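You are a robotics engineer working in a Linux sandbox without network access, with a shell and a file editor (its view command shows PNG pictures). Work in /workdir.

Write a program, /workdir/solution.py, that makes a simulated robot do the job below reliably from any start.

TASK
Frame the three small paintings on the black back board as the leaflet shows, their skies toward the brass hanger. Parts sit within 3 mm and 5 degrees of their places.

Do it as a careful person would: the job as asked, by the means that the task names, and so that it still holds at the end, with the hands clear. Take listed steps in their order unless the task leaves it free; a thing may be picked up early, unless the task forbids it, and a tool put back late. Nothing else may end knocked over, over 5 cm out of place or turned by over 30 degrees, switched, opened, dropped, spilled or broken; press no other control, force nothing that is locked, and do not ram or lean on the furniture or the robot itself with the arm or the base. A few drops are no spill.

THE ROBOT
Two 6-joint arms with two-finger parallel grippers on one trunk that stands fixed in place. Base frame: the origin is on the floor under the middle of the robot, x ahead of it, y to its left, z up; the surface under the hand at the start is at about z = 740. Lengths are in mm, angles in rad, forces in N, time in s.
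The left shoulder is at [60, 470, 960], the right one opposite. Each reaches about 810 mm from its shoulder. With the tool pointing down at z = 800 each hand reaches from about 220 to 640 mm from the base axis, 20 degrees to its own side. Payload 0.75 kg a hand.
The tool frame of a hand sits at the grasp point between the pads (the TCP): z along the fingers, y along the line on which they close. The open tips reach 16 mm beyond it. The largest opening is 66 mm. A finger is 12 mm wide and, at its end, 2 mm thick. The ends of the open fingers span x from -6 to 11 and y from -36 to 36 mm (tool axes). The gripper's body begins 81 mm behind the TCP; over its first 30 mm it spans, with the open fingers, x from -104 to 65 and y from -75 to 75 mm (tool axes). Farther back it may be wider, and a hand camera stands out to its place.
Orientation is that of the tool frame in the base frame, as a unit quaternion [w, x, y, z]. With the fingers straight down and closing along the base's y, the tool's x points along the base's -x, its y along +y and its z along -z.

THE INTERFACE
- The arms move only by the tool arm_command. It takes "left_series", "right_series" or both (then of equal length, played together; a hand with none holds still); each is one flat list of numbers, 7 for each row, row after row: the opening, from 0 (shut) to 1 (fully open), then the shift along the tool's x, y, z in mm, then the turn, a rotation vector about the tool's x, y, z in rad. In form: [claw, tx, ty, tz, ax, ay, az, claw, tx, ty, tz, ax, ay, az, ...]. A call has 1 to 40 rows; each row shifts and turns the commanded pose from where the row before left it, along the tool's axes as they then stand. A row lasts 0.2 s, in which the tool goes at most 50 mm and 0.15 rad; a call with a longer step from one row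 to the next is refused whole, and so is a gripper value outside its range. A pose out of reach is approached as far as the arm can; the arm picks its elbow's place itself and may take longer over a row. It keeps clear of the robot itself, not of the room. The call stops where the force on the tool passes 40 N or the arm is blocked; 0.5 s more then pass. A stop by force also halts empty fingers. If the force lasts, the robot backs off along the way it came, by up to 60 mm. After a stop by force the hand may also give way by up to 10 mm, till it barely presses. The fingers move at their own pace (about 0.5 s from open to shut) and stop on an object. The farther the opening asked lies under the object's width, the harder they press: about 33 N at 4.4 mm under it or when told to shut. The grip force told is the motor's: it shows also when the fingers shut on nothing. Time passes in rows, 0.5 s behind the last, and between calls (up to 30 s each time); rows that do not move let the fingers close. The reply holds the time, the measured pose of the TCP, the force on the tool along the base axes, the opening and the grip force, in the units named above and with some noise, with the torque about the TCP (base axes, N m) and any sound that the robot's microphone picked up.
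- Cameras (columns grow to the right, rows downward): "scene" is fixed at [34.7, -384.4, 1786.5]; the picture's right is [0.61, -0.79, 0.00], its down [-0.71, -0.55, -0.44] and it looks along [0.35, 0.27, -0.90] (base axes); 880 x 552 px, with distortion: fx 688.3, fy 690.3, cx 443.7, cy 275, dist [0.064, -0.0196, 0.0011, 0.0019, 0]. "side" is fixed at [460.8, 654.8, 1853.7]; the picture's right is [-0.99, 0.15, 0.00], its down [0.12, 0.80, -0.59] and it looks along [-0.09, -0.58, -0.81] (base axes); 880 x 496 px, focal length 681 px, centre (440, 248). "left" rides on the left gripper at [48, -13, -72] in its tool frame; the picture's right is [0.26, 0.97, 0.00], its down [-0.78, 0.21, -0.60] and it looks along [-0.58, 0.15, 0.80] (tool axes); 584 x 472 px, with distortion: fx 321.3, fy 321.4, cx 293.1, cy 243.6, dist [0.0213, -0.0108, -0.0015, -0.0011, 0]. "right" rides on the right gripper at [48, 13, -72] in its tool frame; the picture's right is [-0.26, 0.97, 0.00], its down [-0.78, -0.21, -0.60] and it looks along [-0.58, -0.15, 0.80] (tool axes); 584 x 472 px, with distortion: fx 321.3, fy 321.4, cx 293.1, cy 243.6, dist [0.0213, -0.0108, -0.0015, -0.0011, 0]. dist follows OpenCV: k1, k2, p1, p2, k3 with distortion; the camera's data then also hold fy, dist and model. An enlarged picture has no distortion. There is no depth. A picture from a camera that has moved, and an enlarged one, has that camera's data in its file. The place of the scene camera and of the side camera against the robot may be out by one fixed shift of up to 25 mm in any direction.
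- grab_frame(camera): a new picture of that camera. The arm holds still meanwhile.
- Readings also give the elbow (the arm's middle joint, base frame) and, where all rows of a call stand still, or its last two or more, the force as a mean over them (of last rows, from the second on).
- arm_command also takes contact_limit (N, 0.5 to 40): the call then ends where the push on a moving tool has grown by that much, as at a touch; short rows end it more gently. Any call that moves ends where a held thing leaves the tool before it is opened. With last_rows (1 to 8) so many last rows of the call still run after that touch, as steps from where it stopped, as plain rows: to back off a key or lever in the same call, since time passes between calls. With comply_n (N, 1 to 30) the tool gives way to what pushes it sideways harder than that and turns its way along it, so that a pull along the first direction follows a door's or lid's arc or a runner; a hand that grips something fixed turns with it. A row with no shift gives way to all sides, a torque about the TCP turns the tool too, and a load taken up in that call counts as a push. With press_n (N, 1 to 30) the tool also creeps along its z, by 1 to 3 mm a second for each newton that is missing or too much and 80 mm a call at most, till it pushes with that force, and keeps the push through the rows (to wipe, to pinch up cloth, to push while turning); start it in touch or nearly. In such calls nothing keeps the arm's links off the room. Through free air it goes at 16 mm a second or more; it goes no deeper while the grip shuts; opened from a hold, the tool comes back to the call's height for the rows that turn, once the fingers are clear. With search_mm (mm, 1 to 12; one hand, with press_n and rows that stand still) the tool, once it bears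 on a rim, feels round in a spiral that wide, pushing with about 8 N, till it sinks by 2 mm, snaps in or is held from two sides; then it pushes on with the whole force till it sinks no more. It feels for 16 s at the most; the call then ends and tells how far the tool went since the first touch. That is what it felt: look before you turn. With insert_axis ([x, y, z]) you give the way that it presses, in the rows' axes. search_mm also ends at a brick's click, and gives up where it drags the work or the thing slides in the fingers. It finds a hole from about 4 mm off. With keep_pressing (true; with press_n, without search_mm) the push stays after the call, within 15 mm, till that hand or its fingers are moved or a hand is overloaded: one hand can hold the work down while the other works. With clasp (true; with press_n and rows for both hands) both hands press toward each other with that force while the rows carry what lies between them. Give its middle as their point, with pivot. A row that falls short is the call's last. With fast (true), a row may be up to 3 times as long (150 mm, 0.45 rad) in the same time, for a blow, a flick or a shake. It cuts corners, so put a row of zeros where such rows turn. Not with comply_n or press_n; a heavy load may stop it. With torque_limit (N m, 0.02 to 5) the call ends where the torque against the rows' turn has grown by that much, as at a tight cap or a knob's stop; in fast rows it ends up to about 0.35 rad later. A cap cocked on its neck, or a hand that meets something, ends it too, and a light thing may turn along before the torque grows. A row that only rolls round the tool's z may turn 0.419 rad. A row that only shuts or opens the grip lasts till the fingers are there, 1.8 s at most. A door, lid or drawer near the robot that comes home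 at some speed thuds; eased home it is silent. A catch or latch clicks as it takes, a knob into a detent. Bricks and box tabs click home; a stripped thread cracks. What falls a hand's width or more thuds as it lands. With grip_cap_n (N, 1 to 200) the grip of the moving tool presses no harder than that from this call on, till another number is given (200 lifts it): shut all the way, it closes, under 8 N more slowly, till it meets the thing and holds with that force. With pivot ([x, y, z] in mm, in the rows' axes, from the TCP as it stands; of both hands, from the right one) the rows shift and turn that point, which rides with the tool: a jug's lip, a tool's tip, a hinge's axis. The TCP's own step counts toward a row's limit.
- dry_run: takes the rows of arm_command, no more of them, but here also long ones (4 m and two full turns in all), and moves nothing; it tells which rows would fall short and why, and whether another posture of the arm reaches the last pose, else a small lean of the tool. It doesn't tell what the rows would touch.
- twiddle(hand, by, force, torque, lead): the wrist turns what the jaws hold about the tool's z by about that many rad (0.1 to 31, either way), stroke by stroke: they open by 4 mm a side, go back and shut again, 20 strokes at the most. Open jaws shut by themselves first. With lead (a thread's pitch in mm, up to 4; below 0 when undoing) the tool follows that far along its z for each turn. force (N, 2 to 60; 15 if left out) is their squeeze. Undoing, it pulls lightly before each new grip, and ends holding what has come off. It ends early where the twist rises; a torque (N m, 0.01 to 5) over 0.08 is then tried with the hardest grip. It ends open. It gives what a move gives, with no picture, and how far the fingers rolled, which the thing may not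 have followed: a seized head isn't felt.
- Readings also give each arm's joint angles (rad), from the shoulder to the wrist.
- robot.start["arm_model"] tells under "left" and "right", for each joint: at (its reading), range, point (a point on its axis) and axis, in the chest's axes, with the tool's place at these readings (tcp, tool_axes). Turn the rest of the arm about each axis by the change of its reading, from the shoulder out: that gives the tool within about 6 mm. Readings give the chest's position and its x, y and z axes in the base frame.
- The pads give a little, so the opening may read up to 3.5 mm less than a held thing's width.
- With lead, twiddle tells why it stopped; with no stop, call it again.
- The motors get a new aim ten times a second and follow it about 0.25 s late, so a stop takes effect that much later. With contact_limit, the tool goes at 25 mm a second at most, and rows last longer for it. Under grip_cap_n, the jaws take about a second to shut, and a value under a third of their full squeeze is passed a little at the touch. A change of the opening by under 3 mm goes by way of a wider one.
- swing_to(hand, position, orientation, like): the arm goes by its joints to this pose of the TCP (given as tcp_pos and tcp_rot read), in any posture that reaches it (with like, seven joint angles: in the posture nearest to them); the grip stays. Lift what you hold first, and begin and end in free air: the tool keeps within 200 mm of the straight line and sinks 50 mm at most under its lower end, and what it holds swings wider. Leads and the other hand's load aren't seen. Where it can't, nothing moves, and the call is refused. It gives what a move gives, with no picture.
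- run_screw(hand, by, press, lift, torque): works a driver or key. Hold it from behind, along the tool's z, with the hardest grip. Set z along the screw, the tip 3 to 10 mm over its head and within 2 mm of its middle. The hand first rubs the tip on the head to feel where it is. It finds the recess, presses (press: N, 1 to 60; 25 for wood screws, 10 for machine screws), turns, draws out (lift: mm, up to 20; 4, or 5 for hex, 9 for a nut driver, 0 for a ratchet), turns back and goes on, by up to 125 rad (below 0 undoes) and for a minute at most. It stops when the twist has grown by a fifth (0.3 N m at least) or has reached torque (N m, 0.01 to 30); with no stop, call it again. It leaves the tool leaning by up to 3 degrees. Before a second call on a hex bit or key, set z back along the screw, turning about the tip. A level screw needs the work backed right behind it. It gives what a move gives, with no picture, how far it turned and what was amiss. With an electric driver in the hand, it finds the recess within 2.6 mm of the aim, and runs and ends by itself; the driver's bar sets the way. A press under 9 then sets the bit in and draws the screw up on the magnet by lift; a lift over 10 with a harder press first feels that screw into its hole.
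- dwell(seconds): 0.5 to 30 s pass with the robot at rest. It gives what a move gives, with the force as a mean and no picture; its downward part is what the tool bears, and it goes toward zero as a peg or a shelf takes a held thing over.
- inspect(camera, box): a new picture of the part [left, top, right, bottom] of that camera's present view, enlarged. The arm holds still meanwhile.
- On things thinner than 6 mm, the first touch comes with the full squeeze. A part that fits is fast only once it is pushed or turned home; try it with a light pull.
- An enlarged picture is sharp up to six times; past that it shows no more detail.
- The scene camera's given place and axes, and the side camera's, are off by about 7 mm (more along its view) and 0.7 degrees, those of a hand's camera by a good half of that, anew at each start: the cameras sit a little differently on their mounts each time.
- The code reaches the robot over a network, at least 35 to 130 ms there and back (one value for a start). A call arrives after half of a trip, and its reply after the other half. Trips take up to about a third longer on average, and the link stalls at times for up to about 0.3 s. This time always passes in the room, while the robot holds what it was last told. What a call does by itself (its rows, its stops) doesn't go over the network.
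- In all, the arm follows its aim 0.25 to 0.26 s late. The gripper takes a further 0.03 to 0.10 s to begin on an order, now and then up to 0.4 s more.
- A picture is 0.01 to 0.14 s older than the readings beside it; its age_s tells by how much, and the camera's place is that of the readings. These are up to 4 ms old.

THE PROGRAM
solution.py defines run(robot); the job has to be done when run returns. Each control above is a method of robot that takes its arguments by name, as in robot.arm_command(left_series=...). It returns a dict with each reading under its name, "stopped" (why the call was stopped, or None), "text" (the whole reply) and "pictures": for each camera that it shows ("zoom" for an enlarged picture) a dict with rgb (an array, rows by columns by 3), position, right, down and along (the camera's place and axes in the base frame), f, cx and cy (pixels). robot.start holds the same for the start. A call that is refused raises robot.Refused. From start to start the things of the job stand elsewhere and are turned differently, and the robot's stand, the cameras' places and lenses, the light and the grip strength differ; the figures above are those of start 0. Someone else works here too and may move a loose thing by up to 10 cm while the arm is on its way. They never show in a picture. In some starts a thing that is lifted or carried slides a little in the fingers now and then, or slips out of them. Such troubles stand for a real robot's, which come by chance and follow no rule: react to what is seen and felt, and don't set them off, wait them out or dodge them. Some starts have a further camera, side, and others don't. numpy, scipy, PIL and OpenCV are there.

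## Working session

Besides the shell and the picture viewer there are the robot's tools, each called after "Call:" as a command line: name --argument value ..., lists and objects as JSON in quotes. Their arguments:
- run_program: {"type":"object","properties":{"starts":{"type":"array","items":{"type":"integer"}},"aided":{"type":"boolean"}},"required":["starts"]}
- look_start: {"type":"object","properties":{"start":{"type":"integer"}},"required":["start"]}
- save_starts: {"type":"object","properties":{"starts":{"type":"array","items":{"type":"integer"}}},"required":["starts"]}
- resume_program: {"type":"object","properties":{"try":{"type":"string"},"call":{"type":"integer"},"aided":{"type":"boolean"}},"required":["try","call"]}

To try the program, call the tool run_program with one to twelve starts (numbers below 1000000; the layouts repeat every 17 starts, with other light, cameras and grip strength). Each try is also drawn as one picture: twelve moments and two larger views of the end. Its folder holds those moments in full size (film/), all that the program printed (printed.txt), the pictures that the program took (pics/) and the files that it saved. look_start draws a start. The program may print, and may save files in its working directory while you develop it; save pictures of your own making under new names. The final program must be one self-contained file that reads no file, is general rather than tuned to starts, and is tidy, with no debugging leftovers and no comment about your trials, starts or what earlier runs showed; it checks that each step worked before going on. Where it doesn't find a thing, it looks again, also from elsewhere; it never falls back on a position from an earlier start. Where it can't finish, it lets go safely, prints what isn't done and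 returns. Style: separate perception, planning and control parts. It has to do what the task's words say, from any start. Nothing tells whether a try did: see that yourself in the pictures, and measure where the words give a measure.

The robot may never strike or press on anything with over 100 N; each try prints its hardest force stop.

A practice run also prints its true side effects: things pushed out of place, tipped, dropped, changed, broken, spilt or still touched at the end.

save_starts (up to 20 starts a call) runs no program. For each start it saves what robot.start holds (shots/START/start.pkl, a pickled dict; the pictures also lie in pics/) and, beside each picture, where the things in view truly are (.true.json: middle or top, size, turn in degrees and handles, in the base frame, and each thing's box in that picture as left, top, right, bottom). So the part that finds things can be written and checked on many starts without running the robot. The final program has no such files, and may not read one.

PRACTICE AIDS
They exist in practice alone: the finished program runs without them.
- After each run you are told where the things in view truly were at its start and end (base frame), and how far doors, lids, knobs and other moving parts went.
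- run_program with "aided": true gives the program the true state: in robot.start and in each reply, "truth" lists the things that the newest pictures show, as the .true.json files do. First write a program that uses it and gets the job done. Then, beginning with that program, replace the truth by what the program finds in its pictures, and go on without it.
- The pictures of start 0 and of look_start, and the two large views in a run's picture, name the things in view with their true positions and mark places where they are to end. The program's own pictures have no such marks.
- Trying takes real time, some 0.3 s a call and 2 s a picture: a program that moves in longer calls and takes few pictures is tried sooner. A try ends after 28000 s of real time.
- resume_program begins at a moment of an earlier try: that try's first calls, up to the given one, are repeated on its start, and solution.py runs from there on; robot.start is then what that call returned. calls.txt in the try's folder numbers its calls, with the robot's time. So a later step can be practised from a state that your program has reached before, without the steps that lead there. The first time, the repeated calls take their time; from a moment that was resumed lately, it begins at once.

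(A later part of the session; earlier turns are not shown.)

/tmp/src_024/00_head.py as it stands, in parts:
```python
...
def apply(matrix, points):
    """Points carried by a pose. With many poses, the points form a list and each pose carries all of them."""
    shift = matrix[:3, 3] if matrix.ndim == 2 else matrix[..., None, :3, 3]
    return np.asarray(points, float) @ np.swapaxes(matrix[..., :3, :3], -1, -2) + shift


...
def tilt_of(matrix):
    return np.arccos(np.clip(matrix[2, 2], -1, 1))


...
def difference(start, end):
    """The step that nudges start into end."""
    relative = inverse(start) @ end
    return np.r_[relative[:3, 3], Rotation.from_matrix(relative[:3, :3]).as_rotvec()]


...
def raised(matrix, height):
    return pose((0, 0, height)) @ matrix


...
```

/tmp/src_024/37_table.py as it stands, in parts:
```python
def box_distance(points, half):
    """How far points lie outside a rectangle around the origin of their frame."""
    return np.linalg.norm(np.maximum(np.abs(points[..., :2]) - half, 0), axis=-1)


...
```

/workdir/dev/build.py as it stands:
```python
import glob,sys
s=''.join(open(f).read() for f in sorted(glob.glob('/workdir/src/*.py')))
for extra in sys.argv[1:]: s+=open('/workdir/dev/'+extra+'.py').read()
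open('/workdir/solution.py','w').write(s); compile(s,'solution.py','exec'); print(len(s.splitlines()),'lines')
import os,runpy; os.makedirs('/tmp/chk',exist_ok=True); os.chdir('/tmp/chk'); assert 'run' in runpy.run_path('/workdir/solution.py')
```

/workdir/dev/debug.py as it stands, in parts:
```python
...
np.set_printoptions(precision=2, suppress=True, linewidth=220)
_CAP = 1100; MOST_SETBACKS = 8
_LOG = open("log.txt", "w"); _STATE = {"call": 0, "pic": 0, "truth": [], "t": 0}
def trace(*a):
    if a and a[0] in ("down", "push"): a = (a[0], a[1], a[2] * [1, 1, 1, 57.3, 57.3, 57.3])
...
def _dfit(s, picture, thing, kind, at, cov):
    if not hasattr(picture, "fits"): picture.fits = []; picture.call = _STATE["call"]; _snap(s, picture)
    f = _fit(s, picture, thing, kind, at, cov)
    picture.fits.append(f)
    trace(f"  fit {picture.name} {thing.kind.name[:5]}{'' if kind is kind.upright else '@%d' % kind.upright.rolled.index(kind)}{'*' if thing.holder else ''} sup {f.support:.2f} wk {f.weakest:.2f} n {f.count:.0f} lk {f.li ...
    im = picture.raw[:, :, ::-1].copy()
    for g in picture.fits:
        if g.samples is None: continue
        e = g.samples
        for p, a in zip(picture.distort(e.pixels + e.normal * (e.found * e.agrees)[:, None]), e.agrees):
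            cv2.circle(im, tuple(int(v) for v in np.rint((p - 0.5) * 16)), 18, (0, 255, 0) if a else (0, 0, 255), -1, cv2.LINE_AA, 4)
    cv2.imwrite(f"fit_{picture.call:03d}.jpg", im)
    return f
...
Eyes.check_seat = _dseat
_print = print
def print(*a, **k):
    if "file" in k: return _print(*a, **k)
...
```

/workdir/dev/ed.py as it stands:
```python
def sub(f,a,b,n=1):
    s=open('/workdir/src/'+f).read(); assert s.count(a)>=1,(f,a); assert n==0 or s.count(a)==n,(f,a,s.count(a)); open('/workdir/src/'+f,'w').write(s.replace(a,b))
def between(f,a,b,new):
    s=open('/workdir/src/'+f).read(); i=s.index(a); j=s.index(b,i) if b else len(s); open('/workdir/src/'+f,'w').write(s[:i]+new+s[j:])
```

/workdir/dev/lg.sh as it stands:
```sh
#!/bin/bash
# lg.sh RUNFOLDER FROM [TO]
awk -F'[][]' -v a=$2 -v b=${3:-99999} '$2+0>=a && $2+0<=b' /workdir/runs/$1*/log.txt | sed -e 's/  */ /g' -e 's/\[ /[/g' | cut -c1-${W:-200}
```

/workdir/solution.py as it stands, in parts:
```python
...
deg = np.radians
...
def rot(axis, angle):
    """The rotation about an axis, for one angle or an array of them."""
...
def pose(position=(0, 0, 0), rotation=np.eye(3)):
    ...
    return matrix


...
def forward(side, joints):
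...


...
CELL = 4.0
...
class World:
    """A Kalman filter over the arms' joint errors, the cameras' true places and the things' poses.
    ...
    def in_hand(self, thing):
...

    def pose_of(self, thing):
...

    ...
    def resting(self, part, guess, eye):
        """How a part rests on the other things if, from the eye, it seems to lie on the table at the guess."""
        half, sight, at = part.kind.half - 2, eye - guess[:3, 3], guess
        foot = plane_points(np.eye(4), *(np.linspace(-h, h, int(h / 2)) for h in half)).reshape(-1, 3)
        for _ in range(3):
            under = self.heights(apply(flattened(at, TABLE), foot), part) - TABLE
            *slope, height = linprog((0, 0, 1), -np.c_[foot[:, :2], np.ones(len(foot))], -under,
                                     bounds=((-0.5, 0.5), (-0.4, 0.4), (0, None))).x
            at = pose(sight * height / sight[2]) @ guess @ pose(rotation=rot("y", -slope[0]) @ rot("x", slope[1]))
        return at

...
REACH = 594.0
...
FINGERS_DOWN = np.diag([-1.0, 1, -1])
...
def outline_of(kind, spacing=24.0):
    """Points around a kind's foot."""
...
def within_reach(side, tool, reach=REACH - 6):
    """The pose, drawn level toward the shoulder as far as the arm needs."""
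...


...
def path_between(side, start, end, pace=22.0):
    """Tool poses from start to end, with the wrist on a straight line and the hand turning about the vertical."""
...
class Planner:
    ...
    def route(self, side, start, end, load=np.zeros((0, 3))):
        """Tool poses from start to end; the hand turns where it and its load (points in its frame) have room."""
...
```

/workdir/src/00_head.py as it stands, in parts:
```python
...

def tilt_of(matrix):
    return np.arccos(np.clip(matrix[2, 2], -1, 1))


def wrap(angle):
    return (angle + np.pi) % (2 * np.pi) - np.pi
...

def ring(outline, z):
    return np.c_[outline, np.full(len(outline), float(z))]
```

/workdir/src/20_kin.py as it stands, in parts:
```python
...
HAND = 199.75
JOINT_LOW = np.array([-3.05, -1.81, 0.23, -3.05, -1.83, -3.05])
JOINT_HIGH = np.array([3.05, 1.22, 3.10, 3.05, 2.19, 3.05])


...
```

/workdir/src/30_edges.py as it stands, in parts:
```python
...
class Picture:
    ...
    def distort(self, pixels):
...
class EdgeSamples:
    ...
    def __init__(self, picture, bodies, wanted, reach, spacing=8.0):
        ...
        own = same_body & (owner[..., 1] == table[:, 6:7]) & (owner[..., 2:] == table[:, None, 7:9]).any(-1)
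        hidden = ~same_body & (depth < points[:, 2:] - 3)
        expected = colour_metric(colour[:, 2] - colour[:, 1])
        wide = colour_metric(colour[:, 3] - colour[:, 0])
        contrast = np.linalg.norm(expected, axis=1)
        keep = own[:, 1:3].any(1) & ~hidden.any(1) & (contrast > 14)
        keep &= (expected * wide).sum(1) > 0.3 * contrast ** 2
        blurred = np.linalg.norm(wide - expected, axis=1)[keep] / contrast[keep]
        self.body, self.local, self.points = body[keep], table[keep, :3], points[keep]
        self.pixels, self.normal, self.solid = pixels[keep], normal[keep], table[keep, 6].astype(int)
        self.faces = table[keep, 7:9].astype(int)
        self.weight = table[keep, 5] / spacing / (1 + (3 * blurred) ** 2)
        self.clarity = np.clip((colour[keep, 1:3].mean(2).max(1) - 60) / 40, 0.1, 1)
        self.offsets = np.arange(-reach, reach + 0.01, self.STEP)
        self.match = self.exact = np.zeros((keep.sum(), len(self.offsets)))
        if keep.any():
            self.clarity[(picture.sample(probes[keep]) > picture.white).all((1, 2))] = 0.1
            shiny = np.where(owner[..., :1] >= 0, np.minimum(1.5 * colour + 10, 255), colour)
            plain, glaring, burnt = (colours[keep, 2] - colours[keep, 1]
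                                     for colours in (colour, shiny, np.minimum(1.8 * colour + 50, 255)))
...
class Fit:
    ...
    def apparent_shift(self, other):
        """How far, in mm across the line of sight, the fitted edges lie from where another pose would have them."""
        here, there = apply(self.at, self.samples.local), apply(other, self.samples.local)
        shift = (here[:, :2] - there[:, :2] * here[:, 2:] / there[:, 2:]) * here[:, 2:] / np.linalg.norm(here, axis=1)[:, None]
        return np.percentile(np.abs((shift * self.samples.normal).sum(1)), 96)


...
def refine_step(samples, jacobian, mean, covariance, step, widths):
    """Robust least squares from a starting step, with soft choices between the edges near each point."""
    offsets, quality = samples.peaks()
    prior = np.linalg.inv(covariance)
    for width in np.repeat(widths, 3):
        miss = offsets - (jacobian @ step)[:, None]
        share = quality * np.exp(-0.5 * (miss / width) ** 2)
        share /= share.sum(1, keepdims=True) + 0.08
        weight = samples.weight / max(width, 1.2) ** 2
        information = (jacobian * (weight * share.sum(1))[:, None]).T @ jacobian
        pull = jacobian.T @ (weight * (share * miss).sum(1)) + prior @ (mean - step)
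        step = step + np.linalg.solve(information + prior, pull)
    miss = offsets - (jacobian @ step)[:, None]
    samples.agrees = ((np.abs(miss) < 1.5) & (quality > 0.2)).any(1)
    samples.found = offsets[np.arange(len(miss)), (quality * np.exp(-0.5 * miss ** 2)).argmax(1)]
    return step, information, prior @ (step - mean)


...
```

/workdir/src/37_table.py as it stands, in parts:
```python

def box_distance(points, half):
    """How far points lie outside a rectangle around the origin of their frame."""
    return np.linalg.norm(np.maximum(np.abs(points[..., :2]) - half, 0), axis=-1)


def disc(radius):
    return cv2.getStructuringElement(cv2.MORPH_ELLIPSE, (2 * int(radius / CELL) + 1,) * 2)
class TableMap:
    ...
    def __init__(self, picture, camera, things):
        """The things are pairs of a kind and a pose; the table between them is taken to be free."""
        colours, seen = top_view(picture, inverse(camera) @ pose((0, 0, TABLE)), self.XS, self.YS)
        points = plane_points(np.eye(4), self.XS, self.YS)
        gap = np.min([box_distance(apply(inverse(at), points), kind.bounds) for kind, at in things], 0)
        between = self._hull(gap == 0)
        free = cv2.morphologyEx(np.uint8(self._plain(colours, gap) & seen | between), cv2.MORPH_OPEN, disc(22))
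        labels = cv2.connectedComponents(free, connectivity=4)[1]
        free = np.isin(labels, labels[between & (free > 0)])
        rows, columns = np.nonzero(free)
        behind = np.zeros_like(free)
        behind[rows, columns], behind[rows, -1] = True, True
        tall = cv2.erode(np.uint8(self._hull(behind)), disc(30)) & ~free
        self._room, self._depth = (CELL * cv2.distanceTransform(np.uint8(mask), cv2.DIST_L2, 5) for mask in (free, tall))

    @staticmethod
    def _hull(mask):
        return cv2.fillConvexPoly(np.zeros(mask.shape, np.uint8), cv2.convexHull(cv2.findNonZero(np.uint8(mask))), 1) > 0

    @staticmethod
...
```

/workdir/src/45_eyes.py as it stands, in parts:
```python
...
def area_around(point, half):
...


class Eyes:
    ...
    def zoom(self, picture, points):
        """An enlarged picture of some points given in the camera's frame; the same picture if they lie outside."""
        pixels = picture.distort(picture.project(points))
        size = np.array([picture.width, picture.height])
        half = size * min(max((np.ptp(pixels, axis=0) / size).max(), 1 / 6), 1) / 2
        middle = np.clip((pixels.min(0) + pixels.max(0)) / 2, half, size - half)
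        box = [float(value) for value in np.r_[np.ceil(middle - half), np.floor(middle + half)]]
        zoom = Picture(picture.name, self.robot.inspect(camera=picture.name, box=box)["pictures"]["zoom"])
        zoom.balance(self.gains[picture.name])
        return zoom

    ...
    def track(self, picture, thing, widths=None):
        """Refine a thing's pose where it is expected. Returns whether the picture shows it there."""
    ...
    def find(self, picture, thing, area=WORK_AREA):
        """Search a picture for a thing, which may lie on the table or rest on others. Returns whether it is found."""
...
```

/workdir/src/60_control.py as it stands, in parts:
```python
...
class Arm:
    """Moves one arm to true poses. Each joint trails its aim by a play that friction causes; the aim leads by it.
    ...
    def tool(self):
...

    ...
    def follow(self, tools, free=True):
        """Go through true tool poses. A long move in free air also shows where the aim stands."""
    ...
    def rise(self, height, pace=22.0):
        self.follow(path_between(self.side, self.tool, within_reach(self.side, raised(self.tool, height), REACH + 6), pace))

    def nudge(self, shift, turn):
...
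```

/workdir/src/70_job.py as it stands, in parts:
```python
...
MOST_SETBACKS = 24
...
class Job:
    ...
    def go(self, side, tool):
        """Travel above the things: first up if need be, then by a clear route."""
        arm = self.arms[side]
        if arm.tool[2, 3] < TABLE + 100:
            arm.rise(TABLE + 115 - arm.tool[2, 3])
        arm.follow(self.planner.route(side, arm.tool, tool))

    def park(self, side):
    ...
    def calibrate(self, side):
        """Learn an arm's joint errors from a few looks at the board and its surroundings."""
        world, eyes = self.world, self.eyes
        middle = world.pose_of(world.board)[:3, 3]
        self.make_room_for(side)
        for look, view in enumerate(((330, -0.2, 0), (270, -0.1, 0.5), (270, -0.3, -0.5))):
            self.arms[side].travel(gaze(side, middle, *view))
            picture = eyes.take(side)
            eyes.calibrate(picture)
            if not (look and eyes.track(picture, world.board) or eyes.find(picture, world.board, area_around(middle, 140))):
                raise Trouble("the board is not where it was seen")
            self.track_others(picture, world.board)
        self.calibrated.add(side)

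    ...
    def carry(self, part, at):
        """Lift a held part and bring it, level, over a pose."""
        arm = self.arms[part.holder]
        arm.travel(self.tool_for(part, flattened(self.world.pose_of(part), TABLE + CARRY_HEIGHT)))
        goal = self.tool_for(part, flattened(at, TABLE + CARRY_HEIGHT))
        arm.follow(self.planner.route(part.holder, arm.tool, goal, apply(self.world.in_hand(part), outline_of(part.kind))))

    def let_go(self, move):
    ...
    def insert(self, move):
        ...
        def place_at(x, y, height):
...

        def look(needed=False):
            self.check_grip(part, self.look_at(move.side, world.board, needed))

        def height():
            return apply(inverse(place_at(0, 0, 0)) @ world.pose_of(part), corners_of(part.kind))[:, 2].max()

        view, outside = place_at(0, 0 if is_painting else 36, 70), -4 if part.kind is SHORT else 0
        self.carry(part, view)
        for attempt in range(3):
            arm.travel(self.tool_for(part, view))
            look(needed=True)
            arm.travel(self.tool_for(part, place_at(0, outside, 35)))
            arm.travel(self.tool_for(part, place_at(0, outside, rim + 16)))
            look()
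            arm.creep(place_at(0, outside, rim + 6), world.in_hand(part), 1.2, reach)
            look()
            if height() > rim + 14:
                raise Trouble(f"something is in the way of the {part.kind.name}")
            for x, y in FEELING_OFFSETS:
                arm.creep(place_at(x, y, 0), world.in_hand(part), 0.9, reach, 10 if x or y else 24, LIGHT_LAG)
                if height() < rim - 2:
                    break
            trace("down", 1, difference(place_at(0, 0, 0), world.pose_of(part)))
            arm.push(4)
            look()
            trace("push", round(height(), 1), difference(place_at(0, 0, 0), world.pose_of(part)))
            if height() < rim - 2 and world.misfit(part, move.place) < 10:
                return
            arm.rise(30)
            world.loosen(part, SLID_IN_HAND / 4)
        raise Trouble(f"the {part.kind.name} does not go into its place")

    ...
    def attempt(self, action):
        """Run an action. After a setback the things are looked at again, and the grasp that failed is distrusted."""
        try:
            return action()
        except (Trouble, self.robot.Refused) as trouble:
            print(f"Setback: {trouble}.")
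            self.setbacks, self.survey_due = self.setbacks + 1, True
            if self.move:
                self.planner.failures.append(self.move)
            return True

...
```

```bash
cd /workdir/dev && python3 - <<'E'
from ed import *
import glob,re
sub('00_head.py','''def tilt_of(matrix):
    return np.arccos(np.clip(matrix[2, 2], -1, 1))


''','')
sub('30_edges.py','''        shift = (here[:, :2] - there[:, :2] * here[:, 2:] / there[:, 2:]) * here[:, 2:] / np.linalg.norm(here, axis=1)[:, None]
        return np.percentile(np.abs((shift * self.samples.normal).sum(1)), 96)
''','''        shift = here[:, :2] - there[:, :2] * here[:, 2:] / there[:, 2:]
        across = (shift * self.samples.normal).sum(1) * here[:, 2] / np.linalg.norm(here, axis=1)
        return np.percentile(np.abs(across), 96)
''')
sub('37_table.py','''        self._room, self._depth = (CELL * cv2.distanceTransform(np.uint8(mask), cv2.DIST_L2, 5) for mask in (free, tall))
''','''        self._room, self._depth = (CELL * cv2.distanceTransform(np.uint8(mask), cv2.DIST_L2, 5)
                                   for mask in (free, tall))
''')
sub('37_table.py','''        return cv2.fillConvexPoly(np.zeros(mask.shape, np.uint8), cv2.convexHull(cv2.findNonZero(np.uint8(mask))), 1) > 0
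''','''        hull = cv2.convexHull(cv2.findNonZero(np.uint8(mask)))
        return cv2.fillConvexPoly(np.zeros(mask.shape, np.uint8), hull, 1) > 0
''')
sub('60_control.py','''        self.follow(path_between(self.side, self.tool, within_reach(self.side, raised(self.tool, height), REACH + 6), pace))
''','''        goal = within_reach(self.side, raised(self.tool, height), REACH + 6)
        self.follow(path_between(self.side, self.tool, goal, pace))
''')
sub('70_job.py','''            if not (look and eyes.track(picture, world.board) or eyes.find(picture, world.board, area_around(middle, 140))):
''','''            tracked = look > 0 and eyes.track(picture, world.board)
            if not tracked and not eyes.find(picture, world.board, area_around(middle, 140)):
''')
sub('70_job.py','''        arm.follow(self.planner.route(part.holder, arm.tool, goal, apply(self.world.in_hand(part), outline_of(part.kind))))
''','''        load = apply(self.world.in_hand(part), outline_of(part.kind))
        arm.follow(self.planner.route(part.holder, arm.tool, goal, load))
''')
sub('70_job.py','''            trace("down", 1, difference(place_at(0, 0, 0), world.pose_of(part)))
''','')
sub('70_job.py','''            trace("push", round(height(), 1), difference(place_at(0, 0, 0), world.pose_of(part)))
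''','')
sub('70_job.py','''        for attempt in range(3):
''','''        for _ in range(3):
''')
sub('70_job.py','''        arm.follow(self.planner.route(side, arm.tool, tool))
''','''        arm.follow((self.planner.route if self.planner else path_between)(side, arm.tool, tool))
''')
sub('70_job.py','''        except (Trouble, self.robot.Refused) as trouble:''','''        except (Trouble, ValueError, self.robot.Refused) as trouble:''')
sub('45_eyes.py','''given in the camera's frame; the same picture if they lie outside."""''','''given in the camera's frame."""''')
sub('37_table.py','''def box_distance(points, half):
    """How far points lie outside a rectangle around the origin of their frame."""
    return np.linalg.norm(np.maximum(np.abs(points[..., :2]) - half, 0), axis=-1)


''','')
sub('10_shapes.py','''def ring(outline, z):''','''def box_distance(points, half):
    """How far points lie outside a rectangle around the origin of their frame."""
    return np.linalg.norm(np.maximum(np.abs(points[..., :2]) - half, 0), axis=-1)


def ring(outline, z):''')
s=open('../src/45_eyes.py').read()
bar='# '+'='*102+'\n'
open('../src/45_eyes.py','w').write(bar+'# Perception: looking at the things\n'+bar+s)
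for f in sorted(glob.glob('../src/*.py')):
    t=open(f).read().strip('\n')+'\n'
    open(f,'w').write(t if '00_' in f else '\n\n'+t)
s=open('lib.py').read()
if 'def tilt_of' not in s: open('lib.py','w').write(s+'\ndef tilt_of(m): return np.arccos(np.clip(m[2,2],-1,1))\n')
s=open('debug.py').read()
s=s.replace('_print = print\n','''_push = Arm.push
def _dpush(s, force):
    _push(s, force); trace("  pushed", force, s.tool[:3, 3].round(1))
Arm.push = _dpush
_print = print
''').replace('_CAP = 1100; MOST_SETBACKS = 8','_CAP = 1800; MOST_SETBACKS = 12')
open('debug.py','w').write(s)
E
grep -n "tilt_of" *.py | cut -c1-80 | head; cd ..; python3 dev/build.py; awk 'length>120' solution.py; grep -n "trace\|print(" solution.py; python3 - <<'E'
import ast,re,collections
src=open('/workdir/solution.py').read(); tree=ast.parse(src)
words=collections.Counter(re.findall(r'\w+',src))
defs=set()
for n in ast.walk(tree):
    if isinstance(n,(ast.FunctionDef,ast.ClassDef)): defs.add(n.name)
    if isinstance(n,ast.Name) and isinstance(n.ctx,ast.Store): defs.add(n.id)
    if isinstance(n,ast.Attribute) and isinstance(n.ctx,ast.Store): defs.add(n.attr)
    if isinstance(n,ast.alias): defs.add(n.asname or n.name)
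print('once:',[d for d in defs if words[d]<2])
# unused locals / args per function
for f in ast.walk(tree):
    if isinstance(f,ast.FunctionDef):
        loads={n.id for n in ast.walk(f) if isinstance(n,ast.Name) and isinstance(n.ctx,ast.Load)}|{n.target.id for n in ast.walk(f) if isinstance(n,ast.AugAssign) and isinstance(n.target,ast.Name)}
        st={n.id for n in ast.walk(f) if isinstance(n,ast.Name) and isinstance(n.ctx,ast.Store)}|{a.arg for a in f.args.args}
        u=st-loads-{'_'}
        if u: print(f.name,u)
# attributes stored but never loaded
st={n.attr for n in ast.walk(tree) if isinstance(n,ast.Attribute) and isinstance(n.ctx,ast.Store)}
ld={n.attr for n in ast.walk(tree) if isinstance(n,ast.Attribute) and isinstance(n.ctx,ast.Load)}
print('attrs never read',st-ld)
print(len(re.findall(r'\n\n\n\n',src)))
E
```

```text
t5.py:8:        if f.support>0.55 and f.likeness>0.4: print('  ',th.kind.name,([
t9.py:24:            print(run,c,p.name,th.kind.name,'was',before,'now',ok,([th.
2090 lines
2069:            print(f"Setback: {trouble}.")
2086:        print("Not done, these parts are not in place: " + ", ".join(missing) if missing else "The triptych is framed.")
once: ['JOINT_HIGH', 'JOINT_LOW']
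attrs never read {'found', 'faces', 'body'}
0Traceback (most recent call last):
  File "<stdin>", line 52, in <module>
  File "/workdir/dev/ed.py", line 2, in sub
    s=open('/workdir/src/'+f).read(); assert s.count(a)>=1,(f,a); assert n==0 or s.count(a)==n,(f,a,s.count(a)); open('/workdir/src/'+f,'w').write(s.replace(a,b))
                                             ^^^^^^^^^^^^^
AssertionError: ('10_shapes.py', 'def ring(outline, z):')
```

```bash
cd /workdir/dev && grep -n "def ring\|def rectangle\|def box_distance" ../src/*.py; grep -n "JOINT_LOW\|JOINT_HIGH" *.py | cut -c1-100 | head -5; python3 - <<'E'
from ed import *
import glob,re
sub('00_head.py','''def ring(outline, z):''','''def box_distance(points, half):
    """How far points lie outside a rectangle around the origin of their frame."""
    return np.linalg.norm(np.maximum(np.abs(points[..., :2]) - half, 0), axis=-1)


def ring(outline, z):''')
sub('20_kin.py','''JOINT_LOW = np.array([-3.05, -1.81, 0.23, -3.05, -1.83, -3.05])
JOINT_HIGH = np.array([3.05, 1.22, 3.10, 3.05, 2.19, 3.05])
''','')
sub('30_edges.py','''        self.body, self.local, self.points = body[keep], table[keep, :3], points[keep]
''','''        self.local, self.points = table[keep, :3], points[keep]
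''')
sub('30_edges.py','''        self.faces = table[keep, 7:9].astype(int)
''','')
sub('30_edges.py','''    samples.found = offsets[np.arange(len(miss)), (quality * np.exp(-0.5 * miss ** 2)).argmax(1)]
''','')
s=open('../src/45_eyes.py').read()
bar='# '+'='*102+'\n'
open('../src/45_eyes.py','w').write(bar+'# Perception: looking at the things\n'+bar+s)
for f in sorted(glob.glob('../src/*.py')):
    t=open(f).read().strip('\n')+'\n'
    open(f,'w').write(t if '00_' in f else '\n\n'+t)
s=open('lib.py').read()
if 'def tilt_of' not in s: open('lib.py','w').write(s+'\ndef tilt_of(m): return np.arccos(np.clip(m[2,2],-1,1))\n')
s=open('debug.py').read()
s=s.replace('_print = print\n','''_push = Arm.push
def _dpush(s, force):
    _push(s, force); trace("  pushed", force, s.tool[:3, 3].round(1))
Arm.push = _dpush
_print = print
''').replace('_CAP = 1100; MOST_SETBACKS = 8','_CAP = 1800; MOST_SETBACKS = 12').replace('picture.distort(e.pixels + e.normal * (e.found * e.agrees)[:, None])','picture.distort(e.pixels)')
open('debug.py','w').write(s)
E
cd ..; python3 dev/build.py; awk 'length>120' solution.py; grep -n -B3 -A4 "^# ====" solution.py | grep -v "^--" | awk 'NR<400' | cut -c1-70 | grep -A3 -B3 "looking at\|Planning"
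```

```text
../src/00_head.py:90:def rectangle(x0, x1, y0, y1):
../src/00_head.py:94:def ring(outline, z):
2103 lines
949-
950-
951:# ================================================================
952-# Perception: looking at the things
953:# ================================================================
954-
955-WORK_AREA = (212, 830, -760, 540)
--
1179-
1180-
1181:# ===============================================================
1182-# Planning
1183:# ===============================================================
1184-
1185-REACH = 594.0
```

```bash
cd /workdir && python3 dev/build.py debug
```

```text
2205 lines
```

Call:
run_program --starts '[75,63,66]' --aided true

```text
start 75: the program ran to its end; ended at 858 s after 570 calls; force stops 0; side effects: none; picture: runs/032_start75/film.png
truly, at the start (base frame, mm): back board middle [541.0, -25.0, 750.0], turned -97.0 degrees; forest painting middle [532.0, 197.0, 749.0], turned -110.0 degrees; lake painting middle [381.0, 198.0, 749.0], turned -124.0 degrees; field painting middle [687.0, 288.0, 749.0], turned -119.0 degrees; long frame moulding middle [346.0, -64.0, 751.0], turned 69.0 degrees; long frame moulding middle [583.0, -374.0, 751.0], turned -7.0 degrees; short frame moulding middle [542.0, -212.0, 751.0], turned -180.0 degrees; short frame moulding middle [419.0, -292.0, 751.0], turned 18.0 degrees
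truly, at the end (base frame, mm): back board middle [445.0, -24.0, 750.0], turned -105.0 degrees; forest painting middle [451.0, 47.0, 760.0], turned -105.0 degrees; lake painting middle [433.0, -20.0, 760.0], turned -105.0 degrees; field painting middle [415.0, -88.0, 760.0], turned -105.0 degrees; long frame moulding middle [362.0, -1.0, 762.0], turned -105.0 degrees; long frame moulding middle [503.0, -39.0, 762.0], turned 75.0 degrees; short frame moulding middle [401.0, -138.0, 762.0], turned -15.0 degrees; short frame moulding middle [464.0, 97.0, 762.0], turned 165.0 degrees; grooved ledge middle [385.0, -715.0, 748.0], turned -88.0 degrees; square collar middle [475.0, -650.0, 753.0], turned -97.0 degrees
[570] The triptych is framed.

start 63: the program ran to its end; ended at 1061 s after 646 calls; force stops 0; side effects: none; picture: runs/032_start63/film.png
truly, at the start (base frame, mm): back board middle [466.0, 15.0, 750.0], turned 5.0 degrees; forest painting middle [608.0, 204.0, 749.0], turned 105.0 degrees; lake painting middle [407.0, 195.0, 749.0], turned 77.0 degrees; field painting middle [519.0, 321.0, 749.0], turned -151.0 degrees; long frame moulding middle [277.0, -11.0, 751.0], turned -89.0 degrees; long frame moulding middle [489.0, -388.0, 751.0], turned -10.0 degrees; short frame moulding middle [317.0, -274.0, 751.0], turned 89.0 degrees; short frame moulding middle [446.0, -177.0, 751.0], turned 27.0 degrees
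truly, at the end (base frame, mm): back board middle [366.0, -10.0, 750.0], turned 0.0 degrees; forest painting middle [296.0, -24.0, 760.0], turned 1.0 degrees; lake painting middle [366.0, -23.0, 760.0], turned 1.0 degrees; field painting middle [436.0, -22.0, 760.0], turned 1.0 degrees; long frame moulding middle [219.0, -298.0, 751.0], turned -89.0 degrees; long frame moulding middle [366.0, -96.0, 762.0], turned 0.0 degrees; short frame moulding middle [317.0, -274.0, 751.0], turned 89.0 degrees; short frame moulding middle [446.0, -177.0, 751.0], turned 27.0 degrees; grooved ledge middle [335.0, -715.0, 748.0], turned -88.0 degrees; square collar middle [425.0, -650.0, 753.0], turned -97.0 degrees; square collar middle [425.0, -715.0, 753.0], turned -83.0 degrees; easel post middle [525.0, -675.0, 851.0], turned -90.0 degrees; easel post middle [525.0, -745.0, 851.0], turned -90.0 degrees
[275] Setback: the long moulding is not where it was seen.
[310] Setback: the fingers did not get down around the long moulding.
[343] Setback: the fingers did not get down around the long moulding.
[378] Setback: the fingers did not get down around the long moulding.
[410] Setback: the fingers did not get down around the long moulding.
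[444] Setback: the fingers did not get down around the long moulding.
[476] Setback: the fingers did not get down around the long moulding.
[510] Setback: the fingers did not get down around the long moulding.
[542] Setback: the fingers did not get down around the long moulding.
[576] Setback: the fingers did not get down around the long moulding.
[608] Setback: the fingers did not get down around the long moulding.
[641] Setback: the fingers did not get down around the long moulding.
[646] Not done, these parts are not in place: long moulding, short moulding,

start 66: the program ran to its end; ended at 710 s after 470 calls; force stops 0; side effects: none; picture: runs/032_start66/film.png
truly, at the start (base frame, mm): back board middle [492.0, -38.0, 750.0], turned -75.0 degrees; forest painting middle [539.0, 206.0, 749.0], turned 69.0 degrees; lake painting middle [347.0, 246.0, 749.0], turned -77.0 degrees; field painting middle [498.0, 361.0, 749.0], turned -89.0 degrees; long frame moulding middle [313.0, 1.0, 751.0], turned -80.0 degrees; long frame moulding middle [579.0, -454.0, 751.0], turned -112.0 degrees; short frame moulding middle [385.0, -231.0, 751.0], turned 6.0 degrees; short frame moulding middle [413.0, -320.0, 751.0], turned -6.0 degrees
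truly, at the end (base frame, mm): back board middle [408.0, -53.0, 750.0], turned -88.0 degrees; forest painting middle [392.0, 16.0, 760.0], turned -88.0 degrees; lake painting middle [395.0, -53.0, 760.0], turned -88.0 degrees; field painting middle [398.0, -123.0, 760.0], turned -88.0 degrees; long frame moulding middle [322.0, -56.0, 762.0], turned -88.0 degrees; long frame moulding middle [468.0, -51.0, 762.0], turned 92.0 degrees; short frame moulding middle [390.0, 69.0, 762.0], turned -178.0 degrees; short frame moulding middle [400.0, -175.0, 762.0], turned 2.0 degrees; grooved ledge middle [385.0, -715.0, 748.0], turned -88.0 degrees; square collar middle [475.0, -650.0, 753.0], turned -97.0 degrees; square collar middle [475.0, -715.0, 753.0], turned -83.0 degrees
[470] The triptych is framed.
```

```bash
cd /workdir && W=330 dev/lg.sh 032_start63 268 380 | grep -v "fit scene \(back\|fore\|lake\|field\|short\)" | grep -v SEAT | head -70; grep -E "MOVE" runs/032_start63/log.txt | cut -c1-150; ls runs/032_start63/pics | grep png | sort -n | sed -n '60,90p' | tr '\n' ' '; ls runs/032_start63/film
```

```text
[269] mv r n12 to [369. -97. 801.] miss [0.8 -0.5 2.1] dq [0 -58 -9 1 66 -1] e [-1.6 -1.7 -5.3 -1.3 10.2 -7.4]
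[270] mv r n3 to [371. -96. 861.] miss [1.3 -0. 0.6] dq [2 -82 -68 -1 157 10] e [-2.5 -4.8 6.4 1.1 -11.9 -6.7]
[271] fit right back sup 1.00 wk 0.99 n 258 lk 0.92 v 0.42 d [-0.31 0.43 -0.11 -0.03 0.1 0.08]
[271] surprise 1 sd [0.53 0.54 0.14 0.04 0.04 0.09] err [1.5 0.3 -0. -0. 0. 0.5]
[271] fit right long sup 1.00 wk 1.00 n 98 lk 0.87 v 0.68 d [-0.49 -0.01 1.36 -0.55 0.3 -0.06]
[271] MOVE long moulding right lean 10 off 26 cost 3.9 place
[272] mv r n23 to [264. -286. 880.] miss [2.5 -0.5 4. ] dq [-244 -694 959 198 -350 1204] e [-11.1 -15.6 2.4 9.8 -4.8 -12.1]
[273] fit right long sup 0.99 wk 0.99 n 87 lk 0.74 v 0.71 d [0.06 -2.55 1.17 -0.2 -0.05 0.24]
[273] surprise 3 sd [0.94 0.79 0.15 0.05 0.05 0.2 ] err [-0.3 1.2 0. -0. -0. -0.5]
[274] mv r n4 to [262. -286. 800.] miss [-2.8 -0.5 -0.7] dq [12 258 88 103 -315 -130] e [2.9 1.4 1.1 0.1 8.7 -6.2]
[275] fit right long sup 0.00 wk 0.01 n 0 lk 0.01 v 0.64 d [0. -0.02 -0. -0. -0. -0. ]
[275] fit right long sup 0.17 wk 0.17 n 25 lk -0.00 v 0.65 d [-1.37 -22.33 2.25 -0.48 0.61 -1.42]
[275] PRINT Setback: the long moulding is not where it was seen.
[277] mv r n3 to [259. -286. 855.] miss [1.5 0.4 1.8] dq [0 -184 -50 -92 226 110] e [0.5 -5. -2.3 -5.3 -0.4 5. ]
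[279] mv r n33 to [218. -342. 987.] miss [-0.5 -1. -0.1] dq [42 -417 -136 -217 640 -2097] e [-0.6 -10. 7.3 -1.6 -6.1 -3.3]
[283] surprise 2 sd [0.46 0.44 0.13 0.04 0.04 0.08] err [1.6 0.4 -0. -0. 0. 0.5]
[283] fit scene long sup 1.00 wk 1.00 n 146 lk 0.88 v 1.00 d [-0.63 -0.21 0.82 -0.51 -0.21 0. ]
[284] surprise 2 sd [0.59 0.47 0.15 0.05 0.05 0.1 ] err [2.4 -0.1 0. -0. 0. -0.4]
[285] surprise 6 sd [0.48 0.62 0.15 0.05 0.05 0.09] err [0.1 -2. 0. -0.1 -0. 0.4]
[286] fit scene long sup 1.00 wk 1.00 n 243 lk 0.83 v 1.00 d [-2.17 1.22 -1.44 -1.07 -0.29 -1.25]
[286] fit scene long sup 0.53 wk 0.05 n 152 lk 0.28 v 1.00 d [-0.27 1.02 10.56 1.08 -0.16 -1.19]
[286] surprise 20 sd [0.52 0.63 0.15 0.05 0.05 0.11] err [-0.6 2. 0. -0. 0. 0.3]
[286] MOVE long moulding right lean 0 off -3 cost 9.1 (array([265., -285.]), np.float64(-90.0))
[288] mv r n39 to [221. -295. 880.] miss [-0.7 -0.7 -1.9] dq [1880 261 413 -45 -671 -789] e [1. 11.3 -3.4 -1.3 6.7 5.9]
[289] fit right long sup 1.00 wk 1.00 n 60 lk 0.67 v 0.70 d [-0.27 -1.21 0.54 -0.47 0.07 -0.01]
[289] surprise 2 sd [0.5 0.55 0.15 0.05 0.05 0.1 ] err [-0.7 1.6 0. -0.1 0. 0.3]
[289] fit right short sup 1.00 wk 1.00 n 89 lk 0.91 v 0.82 d [-0.05 -0.17 -0.08 -0.12 -0.06 -0. ]
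[289] surprise 0 sd [0.46 0.5 0.15 0.05 0.05 0.08] err [0.2 -1.7 0. -0.1 -0. 0.4]
[290] mv r n4 to [221. -295. 800.] miss [-1. 0.3 32.5] dq [0 243 97 6 -353 -6] e [4.4 -112.2 -32.1 -1. 154.1 6.6]
[291] fit right long sup 1.00 wk 1.00 n 43 lk 0.73 v 0.69 d [0.04 -0.36 0.49 -0.36 0.03 0.01]
[291] surprise 1 sd [0.48 0.48 0.15 0.05 0.05 0.09] err [-0.7 1.6 0. -0.1 0. 0.3]
[292] mv r n3 to [221. -295. 784.] miss [-0.1 -0.6 46.2] dq [-4 172 42 5 -222 -8] e [-4.7 -168.9 -35.2 5.1 210.9 -5. ]
[310] creep False 18 z 761.0 -0.1,-0.6,69.2/3 0.4,-0.1,66.8/4 0.6,0.3,65.4/6 0.1,-0.5,62.4/7 0.0,-0.4,60.3/7 0.2,-0.3,58.0/7 -0.9,-0.3,55.8/8 -0.4,-0.0,53.4/8 -0.4,0.4,51.0/11 -0.4,0.3,48.6/12 0.0,0.7,45.6/12 -0.8,-0.6,43.5/10 -0.5,-0.6,42.3/10 -0.6,-0.7,42.2/10 -0.7,-0.8,42.1/10 -0.4,-0.2,41.3/10 -0.4,-0.3,41.2/10 -0.5,-0.4,41.
[310] PRINT Setback: the fingers did not get down around the long moulding.
[312] mv r n3 to [220. -296. 855.] miss [1.9 2.5 32.4] dq [0 -183 -53 -3 235 4] e [4. -85.7 -52.9 -5.2 127. 6.5]
[313] mv r n11 to [184. -355. 987.] miss [-0.4 0.5 10. ] dq [-76 -412 -51 -2 477 686] e [6.6 -11.7 -27.1 -2.4 31.4 9.1]
[317] surprise 1 sd [0.4 0.41 0.13 0.04 0.04 0.06] err [1.3 0.5 -0. -0. 0. 0.5]
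[317] fit scene long sup 1.00 wk 1.00 n 146 lk 0.88 v 1.00 d [-0.64 -0.19 0.8 -0.52 -0.21 -0. ]
[318] fit scene long sup 0.99 wk 0.99 n 241 lk 0.84 v 1.00 d [-0.02 -0.04 -0.22 -0.8 -0.04 -0.01]
[318] surprise 12 sd [0.45 0.48 0.15 0.05 0.05 0.08] err [-0.8 1.6 0. -0.1 0. 0.3]
[319] surprise 2 sd [0.48 0.43 0.15 0.05 0.05 0.08] err [2.1 0. 0. -0.1 0. -0.5]
[320] surprise 7 sd [0.44 0.48 0.14 0.05 0.05 0.07] err [0.3 -1.7 0. -0.1 -0. 0.4]
[320] MOVE long moulding right lean 0 off 3 cost 9.3 (array([265., -285.]), np.float64(-90.0))
[321] mv r n19 to [221. -300. 880.] miss [-1.2 -1.6 -0.9] dq [1853 247 443 -39 -684 2328] e [0.2 10.7 -6.8 -1.4 18.8 -2.5]
[322] fit right long sup 1.00 wk 1.00 n 80 lk 0.76 v 0.68 d [-0.01 -0.99 0.75 -0.11 -0.09 -0.1 ]
[322] surprise 3 sd [0.43 0.47 0.15 0.05 0.05 0.07] err [-0.9 1.5 0.1 -0.1 -0. 0.3]
[323] mv r n4 to [221. -300. 800.] miss [-0.3 -1. 31.8] dq [-1 249 100 3 -367 2] e [-0.7 -110.6 -32.7 -3.1 156.9 1.3]
[324] fit right long sup 0.92 wk 0.93 n 99 lk 0.80 v 0.69 d [-0.11 -0.28 1.12 0.01 0.02 -0.09]
[324] surprise 2 sd [0.42 0.46 0.15 0.05 0.05 0.07] err [-1. 1.4 0.1 -0.1 -0. 0.3]
[325] mv r n3 to [220. -300. 784.] miss [-0.7 -0.7 46.9] dq [0 170 41 3 -222 -1] e [-1.1 -171.2 -39.3 1.1 223.5 -4.4]
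[343] creep False 18 z 761.0 -0.7,-0.7,69.9/-3 -0.1,-0.1,67.8/-3 0.3,-0.5,65.6/-2 -0.4,-0.8,62.5/-0 0.5,0.1,60.3/0 -0.1,0.1,58.0/1 -0.7,0.0,56.1/1 -0.2,0.3,53.4/1 -0.5,0.0,51.5/2 -0.2,0.1,49.2/0 -0.6,-0.3,46.2/1 -0.2,-0.4,44.0/0 -0.1,-0.3,41.4/-1 -0.2,-0.5,41.3/-1 -0.3,-0.6,41.2/-1 -0.4,-0.7,41.1/-1 -0.4,-0.8,41.0/-1 -0.5,-0.9,4
[343] PRINT Setback: the fingers did not get down around the long moulding.
[345] mv r n3 to [220. -301. 855.] miss [1.7 2.2 31.9] dq [0 -183 -54 1 236 -1] e [1.2 -84. -54. -0. 130.4 -7. ]
[347] mv r n34 to [182. -359. 987.] miss [0.6 -0.7 9.4] dq [-81 -419 -52 2 478 -2437] e [7.3 -14.8 -23.3 -10.9 26.5 1.6]
[351] surprise 1 sd [0.39 0.39 0.13 0.04 0.04 0.06] err [1.2 0.6 -0. -0. 0. 0.5]
[351] fit scene long sup 1.00 wk 0.99 n 145 lk 0.88 v 1.00 d [-0.64 -0.18 0.79 -0.52 -0.2 -0.01]
[352] fit scene long sup 0.99 wk 0.99 n 241 lk 0.83 v 1.00 d [0.01 -0.03 -0.29 -0.74 -0. 0.01]
[352] surprise 10 sd [0.41 0.46 0.15 0.05 0.05 0.07] err [-1. 1.4 0.1 -0.1 -0. 0.3]
[353] surprise 2 sd [0.47 0.41 0.15 0.05 0.05 0.07] err [2. 0.2 0. -0.1 0. -0.5]
[354] surprise 6 sd [0.41 0.46 0.14 0.05 0.05 0.07] err [0.5 -1.5 0. -0.1 -0. 0.3]
[354] MOVE long moulding right lean 0 off -25 cost 9.6 (array([265., -285.]), np.float64(-90.0))
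[356] mv r n39 to [220. -272. 880.] miss [-0.9 -1.5 -0.6] dq [1933 312 374 -39 -680 -730] e [1.5 8.5 -6.4 -3.8 17.8 1.5]
[357] fit right long sup 1.00 wk 1.00 n 55 lk 0.65 v 0.63 d [0.09 -0.69 0.36 -0.4 0.03 0.03]
[357] surprise 1 sd [0.41 0.44 0.14 0.05 0.05 0.07] err [-1. 1.3 0.1 -0.1 -0. 0.3]
[358] mv r n4 to [220. -272. 800.] miss [-0.7 -0.5 34.2] dq [-1 232 95 8 -346 -4] e [3.7 -109.3 -34.6 -5.7 158.3 1.3]
[359] fit right long sup 1.00 wk 1.00 n 40 lk 0.70 v 0.62 d [0.21 -0. 0.36 -0.32 -0.01 0.04]
[359] surprise 0 sd [0.41 0.43 0.14 0.05 0.05 0.06] err [-1. 1.4 0.1 -0.1 -0. 0.3]
[360] mv r n3 to [220. -272. 784.] miss [-1.5 -0.2 49.7] dq [-3 167 43 8 -222 -3] e [3.8 -168.1 -38.8 -0.7 218.8 -0.5]
[378] creep False 18 z 761.0 -1.5,-0.2,72.7/-5 -0.1,-1.4,70.8/-5 0.0,-1.1,68.4/-5 -0.1,0.2,66.4/-3 0.1,0.2,64.0/-3 -0.7,-0.3,61.1/-5 -0.5,-0.2,59.0/-5 0.3,0.3,55.8/-6 0.5,-0.3,54.7/-6 0.6,0.1,52.1/-6 -0.2,-0.3,49.7/-5 0.2,0.1,47.1/-5 -0.2,-0.5,45.3/-4 -0.3,-0.6,45.1/-4 -0.4,-0.6,45.0/-4 -0.5,-0.7,45.0/-4 -0.6,-0.8,44.9/-4 -0.6,-
[378] PRINT Setback: the fingers did not get down around the long moulding.
[27] MOVE long moulding right lean 0 off 3 cost 6.5 (array([ 265., -260.]), np.float64(-90.0))
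[60] MOVE back board right lean 0 off -70 cost 8.8 (array([360., -20.]), np.float64(0.0))
[80] MOVE lake painting left lean -10 off -1 cost 3.4 place
[126] MOVE forest painting left lean 10 off 15 cost 3.9 place
[173] MOVE field painting left lean 10 off 15 cost 4.1 place
[219] MOVE long moulding right lean 0 off 3 cost 3.0 place
[271] MOVE long moulding right lean 10 off 26 cost 3.9 place
[286] MOVE long moulding right lean 0 off -3 cost 9.1 (array([ 265., -285.]), np.float64(-90.0))
[320] MOVE long moulding right lean 0 off 3 cost 9.3 (array([ 265., -285.]), np.float64(-90.0))
[354] MOVE long moulding right lean 0 off -25 cost 9.6 (array([ 265., -285.]), np.float64(-90.0))
[388] MOVE long moulding right lean 0 off -19 cost 9.7 (array([ 265., -285.]), np.float64(-90.0))
[421] MOVE long moulding right lean 0 off -3 cost 10.2 (array([ 265., -285.]), np.float64(-90.0))
[454] MOVE long moulding right lean 0 off -41 cost 10.4 (array([ 265., -285.]), np.float64(-90.0))
[487] MOVE long moulding right lean 0 off -47 cost 10.5 (array([ 265., -285.]), np.float64(-90.0))
[520] MOVE long moulding right lean 0 off 3 cost 10.5 (array([ 265., -285.]), np.float64(-90.0))
[553] MOVE long moulding right lean 0 off -25 cost 11.0 (array([ 265., -285.]), np.float64(-90.0))
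[586] MOVE long moulding right lean 0 off -19 cost 11.1 (array([ 265., -285.]), np.float64(-90.0))
[619] MOVE long moulding right lean 0 off -3 cost 11.4 (array([ 265., -285.]), np.float64(-90.0))
311_right.png 319_scene.png 320_zoom.png 321_zoom.png 322_zoom.png 323_zoom.png 326_right.png 328_right.png 355_scene.png 356_zoom.png 357_zoom.png 358_zoom.png 359_zoom.png 361_right.png 363_right.png 390_scene.png 391_zoom.png 392_zoom.png 393_zoom.png 394_zoom.png 397_right.png 399_right.png 425_scene.png 426_zoom.png 427_zoom.png 428_zoom.png 429_zoom.png 431_right.png 433_right.png 459_scene.png 460_zoom.png 00_0s.png
01_44s.png
02_112s.png
03_170s.png
04_245s.png
05_383s.png
06_513s.png
07_698s.png
08_790s.png
09_855s.png
10_957s.png
11_1061s.png
```

View /workdir/runs/032_start63/film.png

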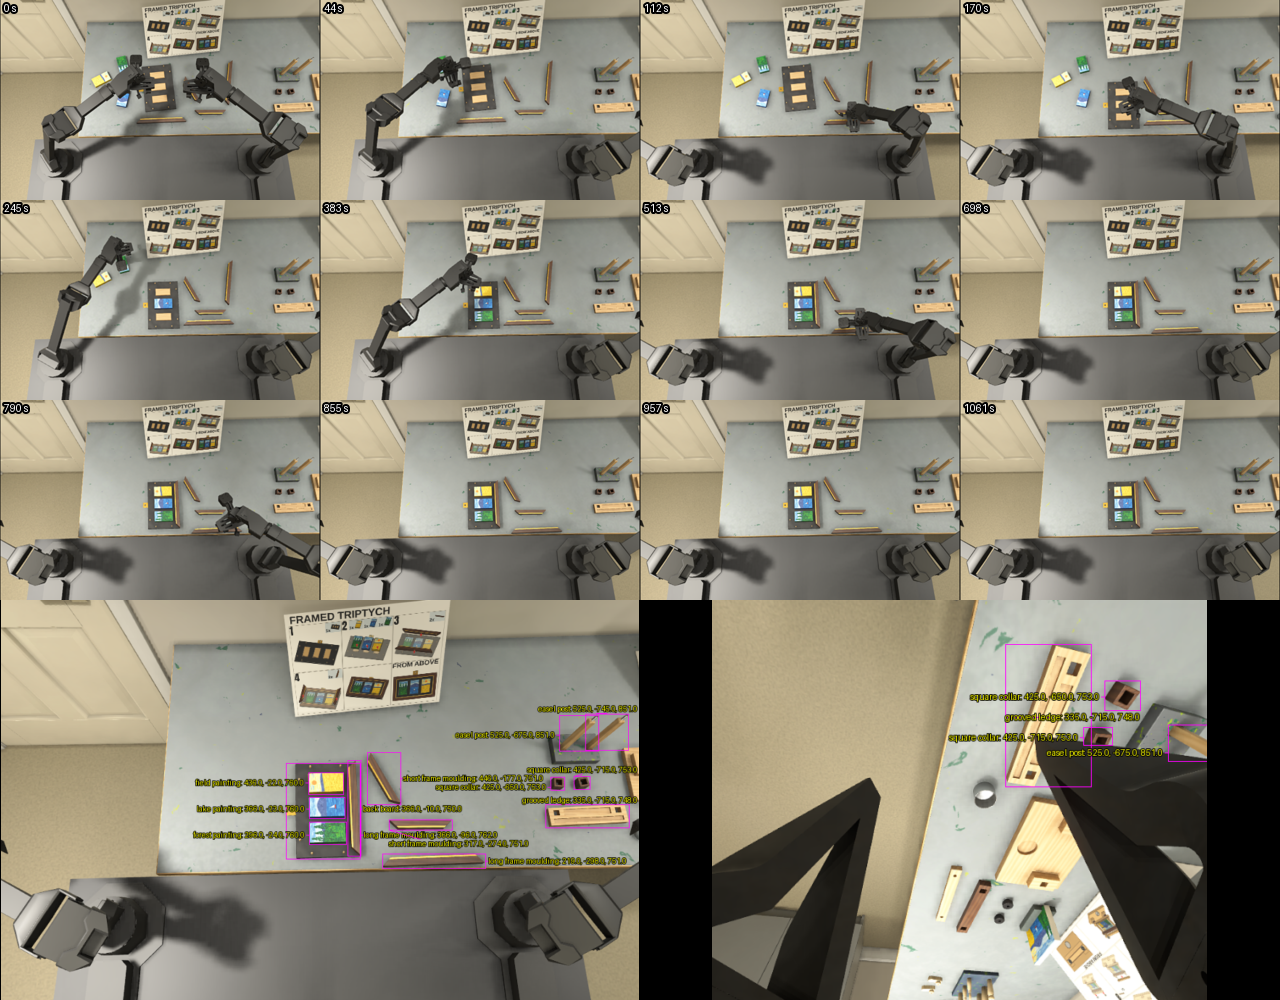

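```bash
cd /workdir; grep -rn -i "dry_run" runs/*/calls.txt | head -3; sed -n '/^32[89]\|^330\|^34[0-9]/p' runs/032_start63/calls.txt | cut -c1-200 | head -8; grep -c TEXT runs/032_start63/log.txt; grep TEXT runs/03*/log.txt | cut -c1-260 | head
cat > /tmp/probe.py <<'E'

def run(robot):
    w = World(); arm = Arm(robot, w, "right"); out = open("probe.txt", "w")
    def test(goal):
        start = forward("right", arm.joints)
        up = raised(goal, 200)
        rows = [1.0, *difference(start, up), 1.0, *difference(up, goal)]
        r = robot.dry_run(right_series=[float(v) for v in rows])
        return r
    for x in (215, 240, 265):
        goal = pose((x, -290, 761), rot("z", deg(90)) @ FINGERS_DOWN)
        r = test(goal); print(x, {k: v for k, v in r.items() if k != "pictures"}, file=out)
    out.close()
E
cat src/*.py /tmp/probe.py > solution.py
```

```text
runs/004_start0/calls.txt:2:2 3.2 s dry_run
runs/004_start0/calls.txt:3:3 3.3 s dry_run
328 553.7 s arm_command
329 554.7 s arm_command
330 555.7 s arm_command
340 565.9 s arm_command
341 566.9 s arm_command
342 567.9 s arm_command
343 568.9 s arm_command
344 570.1 s arm_command
0
```

Call:
run_program --starts '[63]' --aided true

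```text
start 63: the program ran to its end; ended at 0 s after 3 calls; force stops 0; side effects: none; picture: runs/033_start63/film.png
truly, at the start (base frame, mm): back board middle [466.0, 15.0, 750.0], turned 5.0 degrees; forest painting middle [608.0, 204.0, 749.0], turned 105.0 degrees; lake painting middle [407.0, 195.0, 749.0], turned 77.0 degrees; field painting middle [519.0, 321.0, 749.0], turned -151.0 degrees; long frame moulding middle [277.0, -11.0, 751.0], turned -89.0 degrees; long frame moulding middle [489.0, -388.0, 751.0], turned -10.0 degrees; short frame moulding middle [317.0, -274.0, 751.0], turned 89.0 degrees; short frame moulding middle [446.0, -177.0, 751.0], turned 27.0 degrees
truly, at the end (base frame, mm): back board middle [466.0, 15.0, 750.0], turned 5.0 degrees; forest painting middle [608.0, 204.0, 749.0], turned 105.0 degrees; lake painting middle [407.0, 195.0, 749.0], turned 77.0 degrees; field painting middle [519.0, 321.0, 749.0], turned -151.0 degrees; long frame moulding middle [277.0, -11.0, 751.0], turned -89.0 degrees; long frame moulding middle [489.0, -388.0, 751.0], turned -10.0 degrees; short frame moulding middle [317.0, -274.0, 751.0], turned 89.0 degrees; short frame moulding middle [446.0, -177.0, 751.0], turned 27.0 degrees
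```

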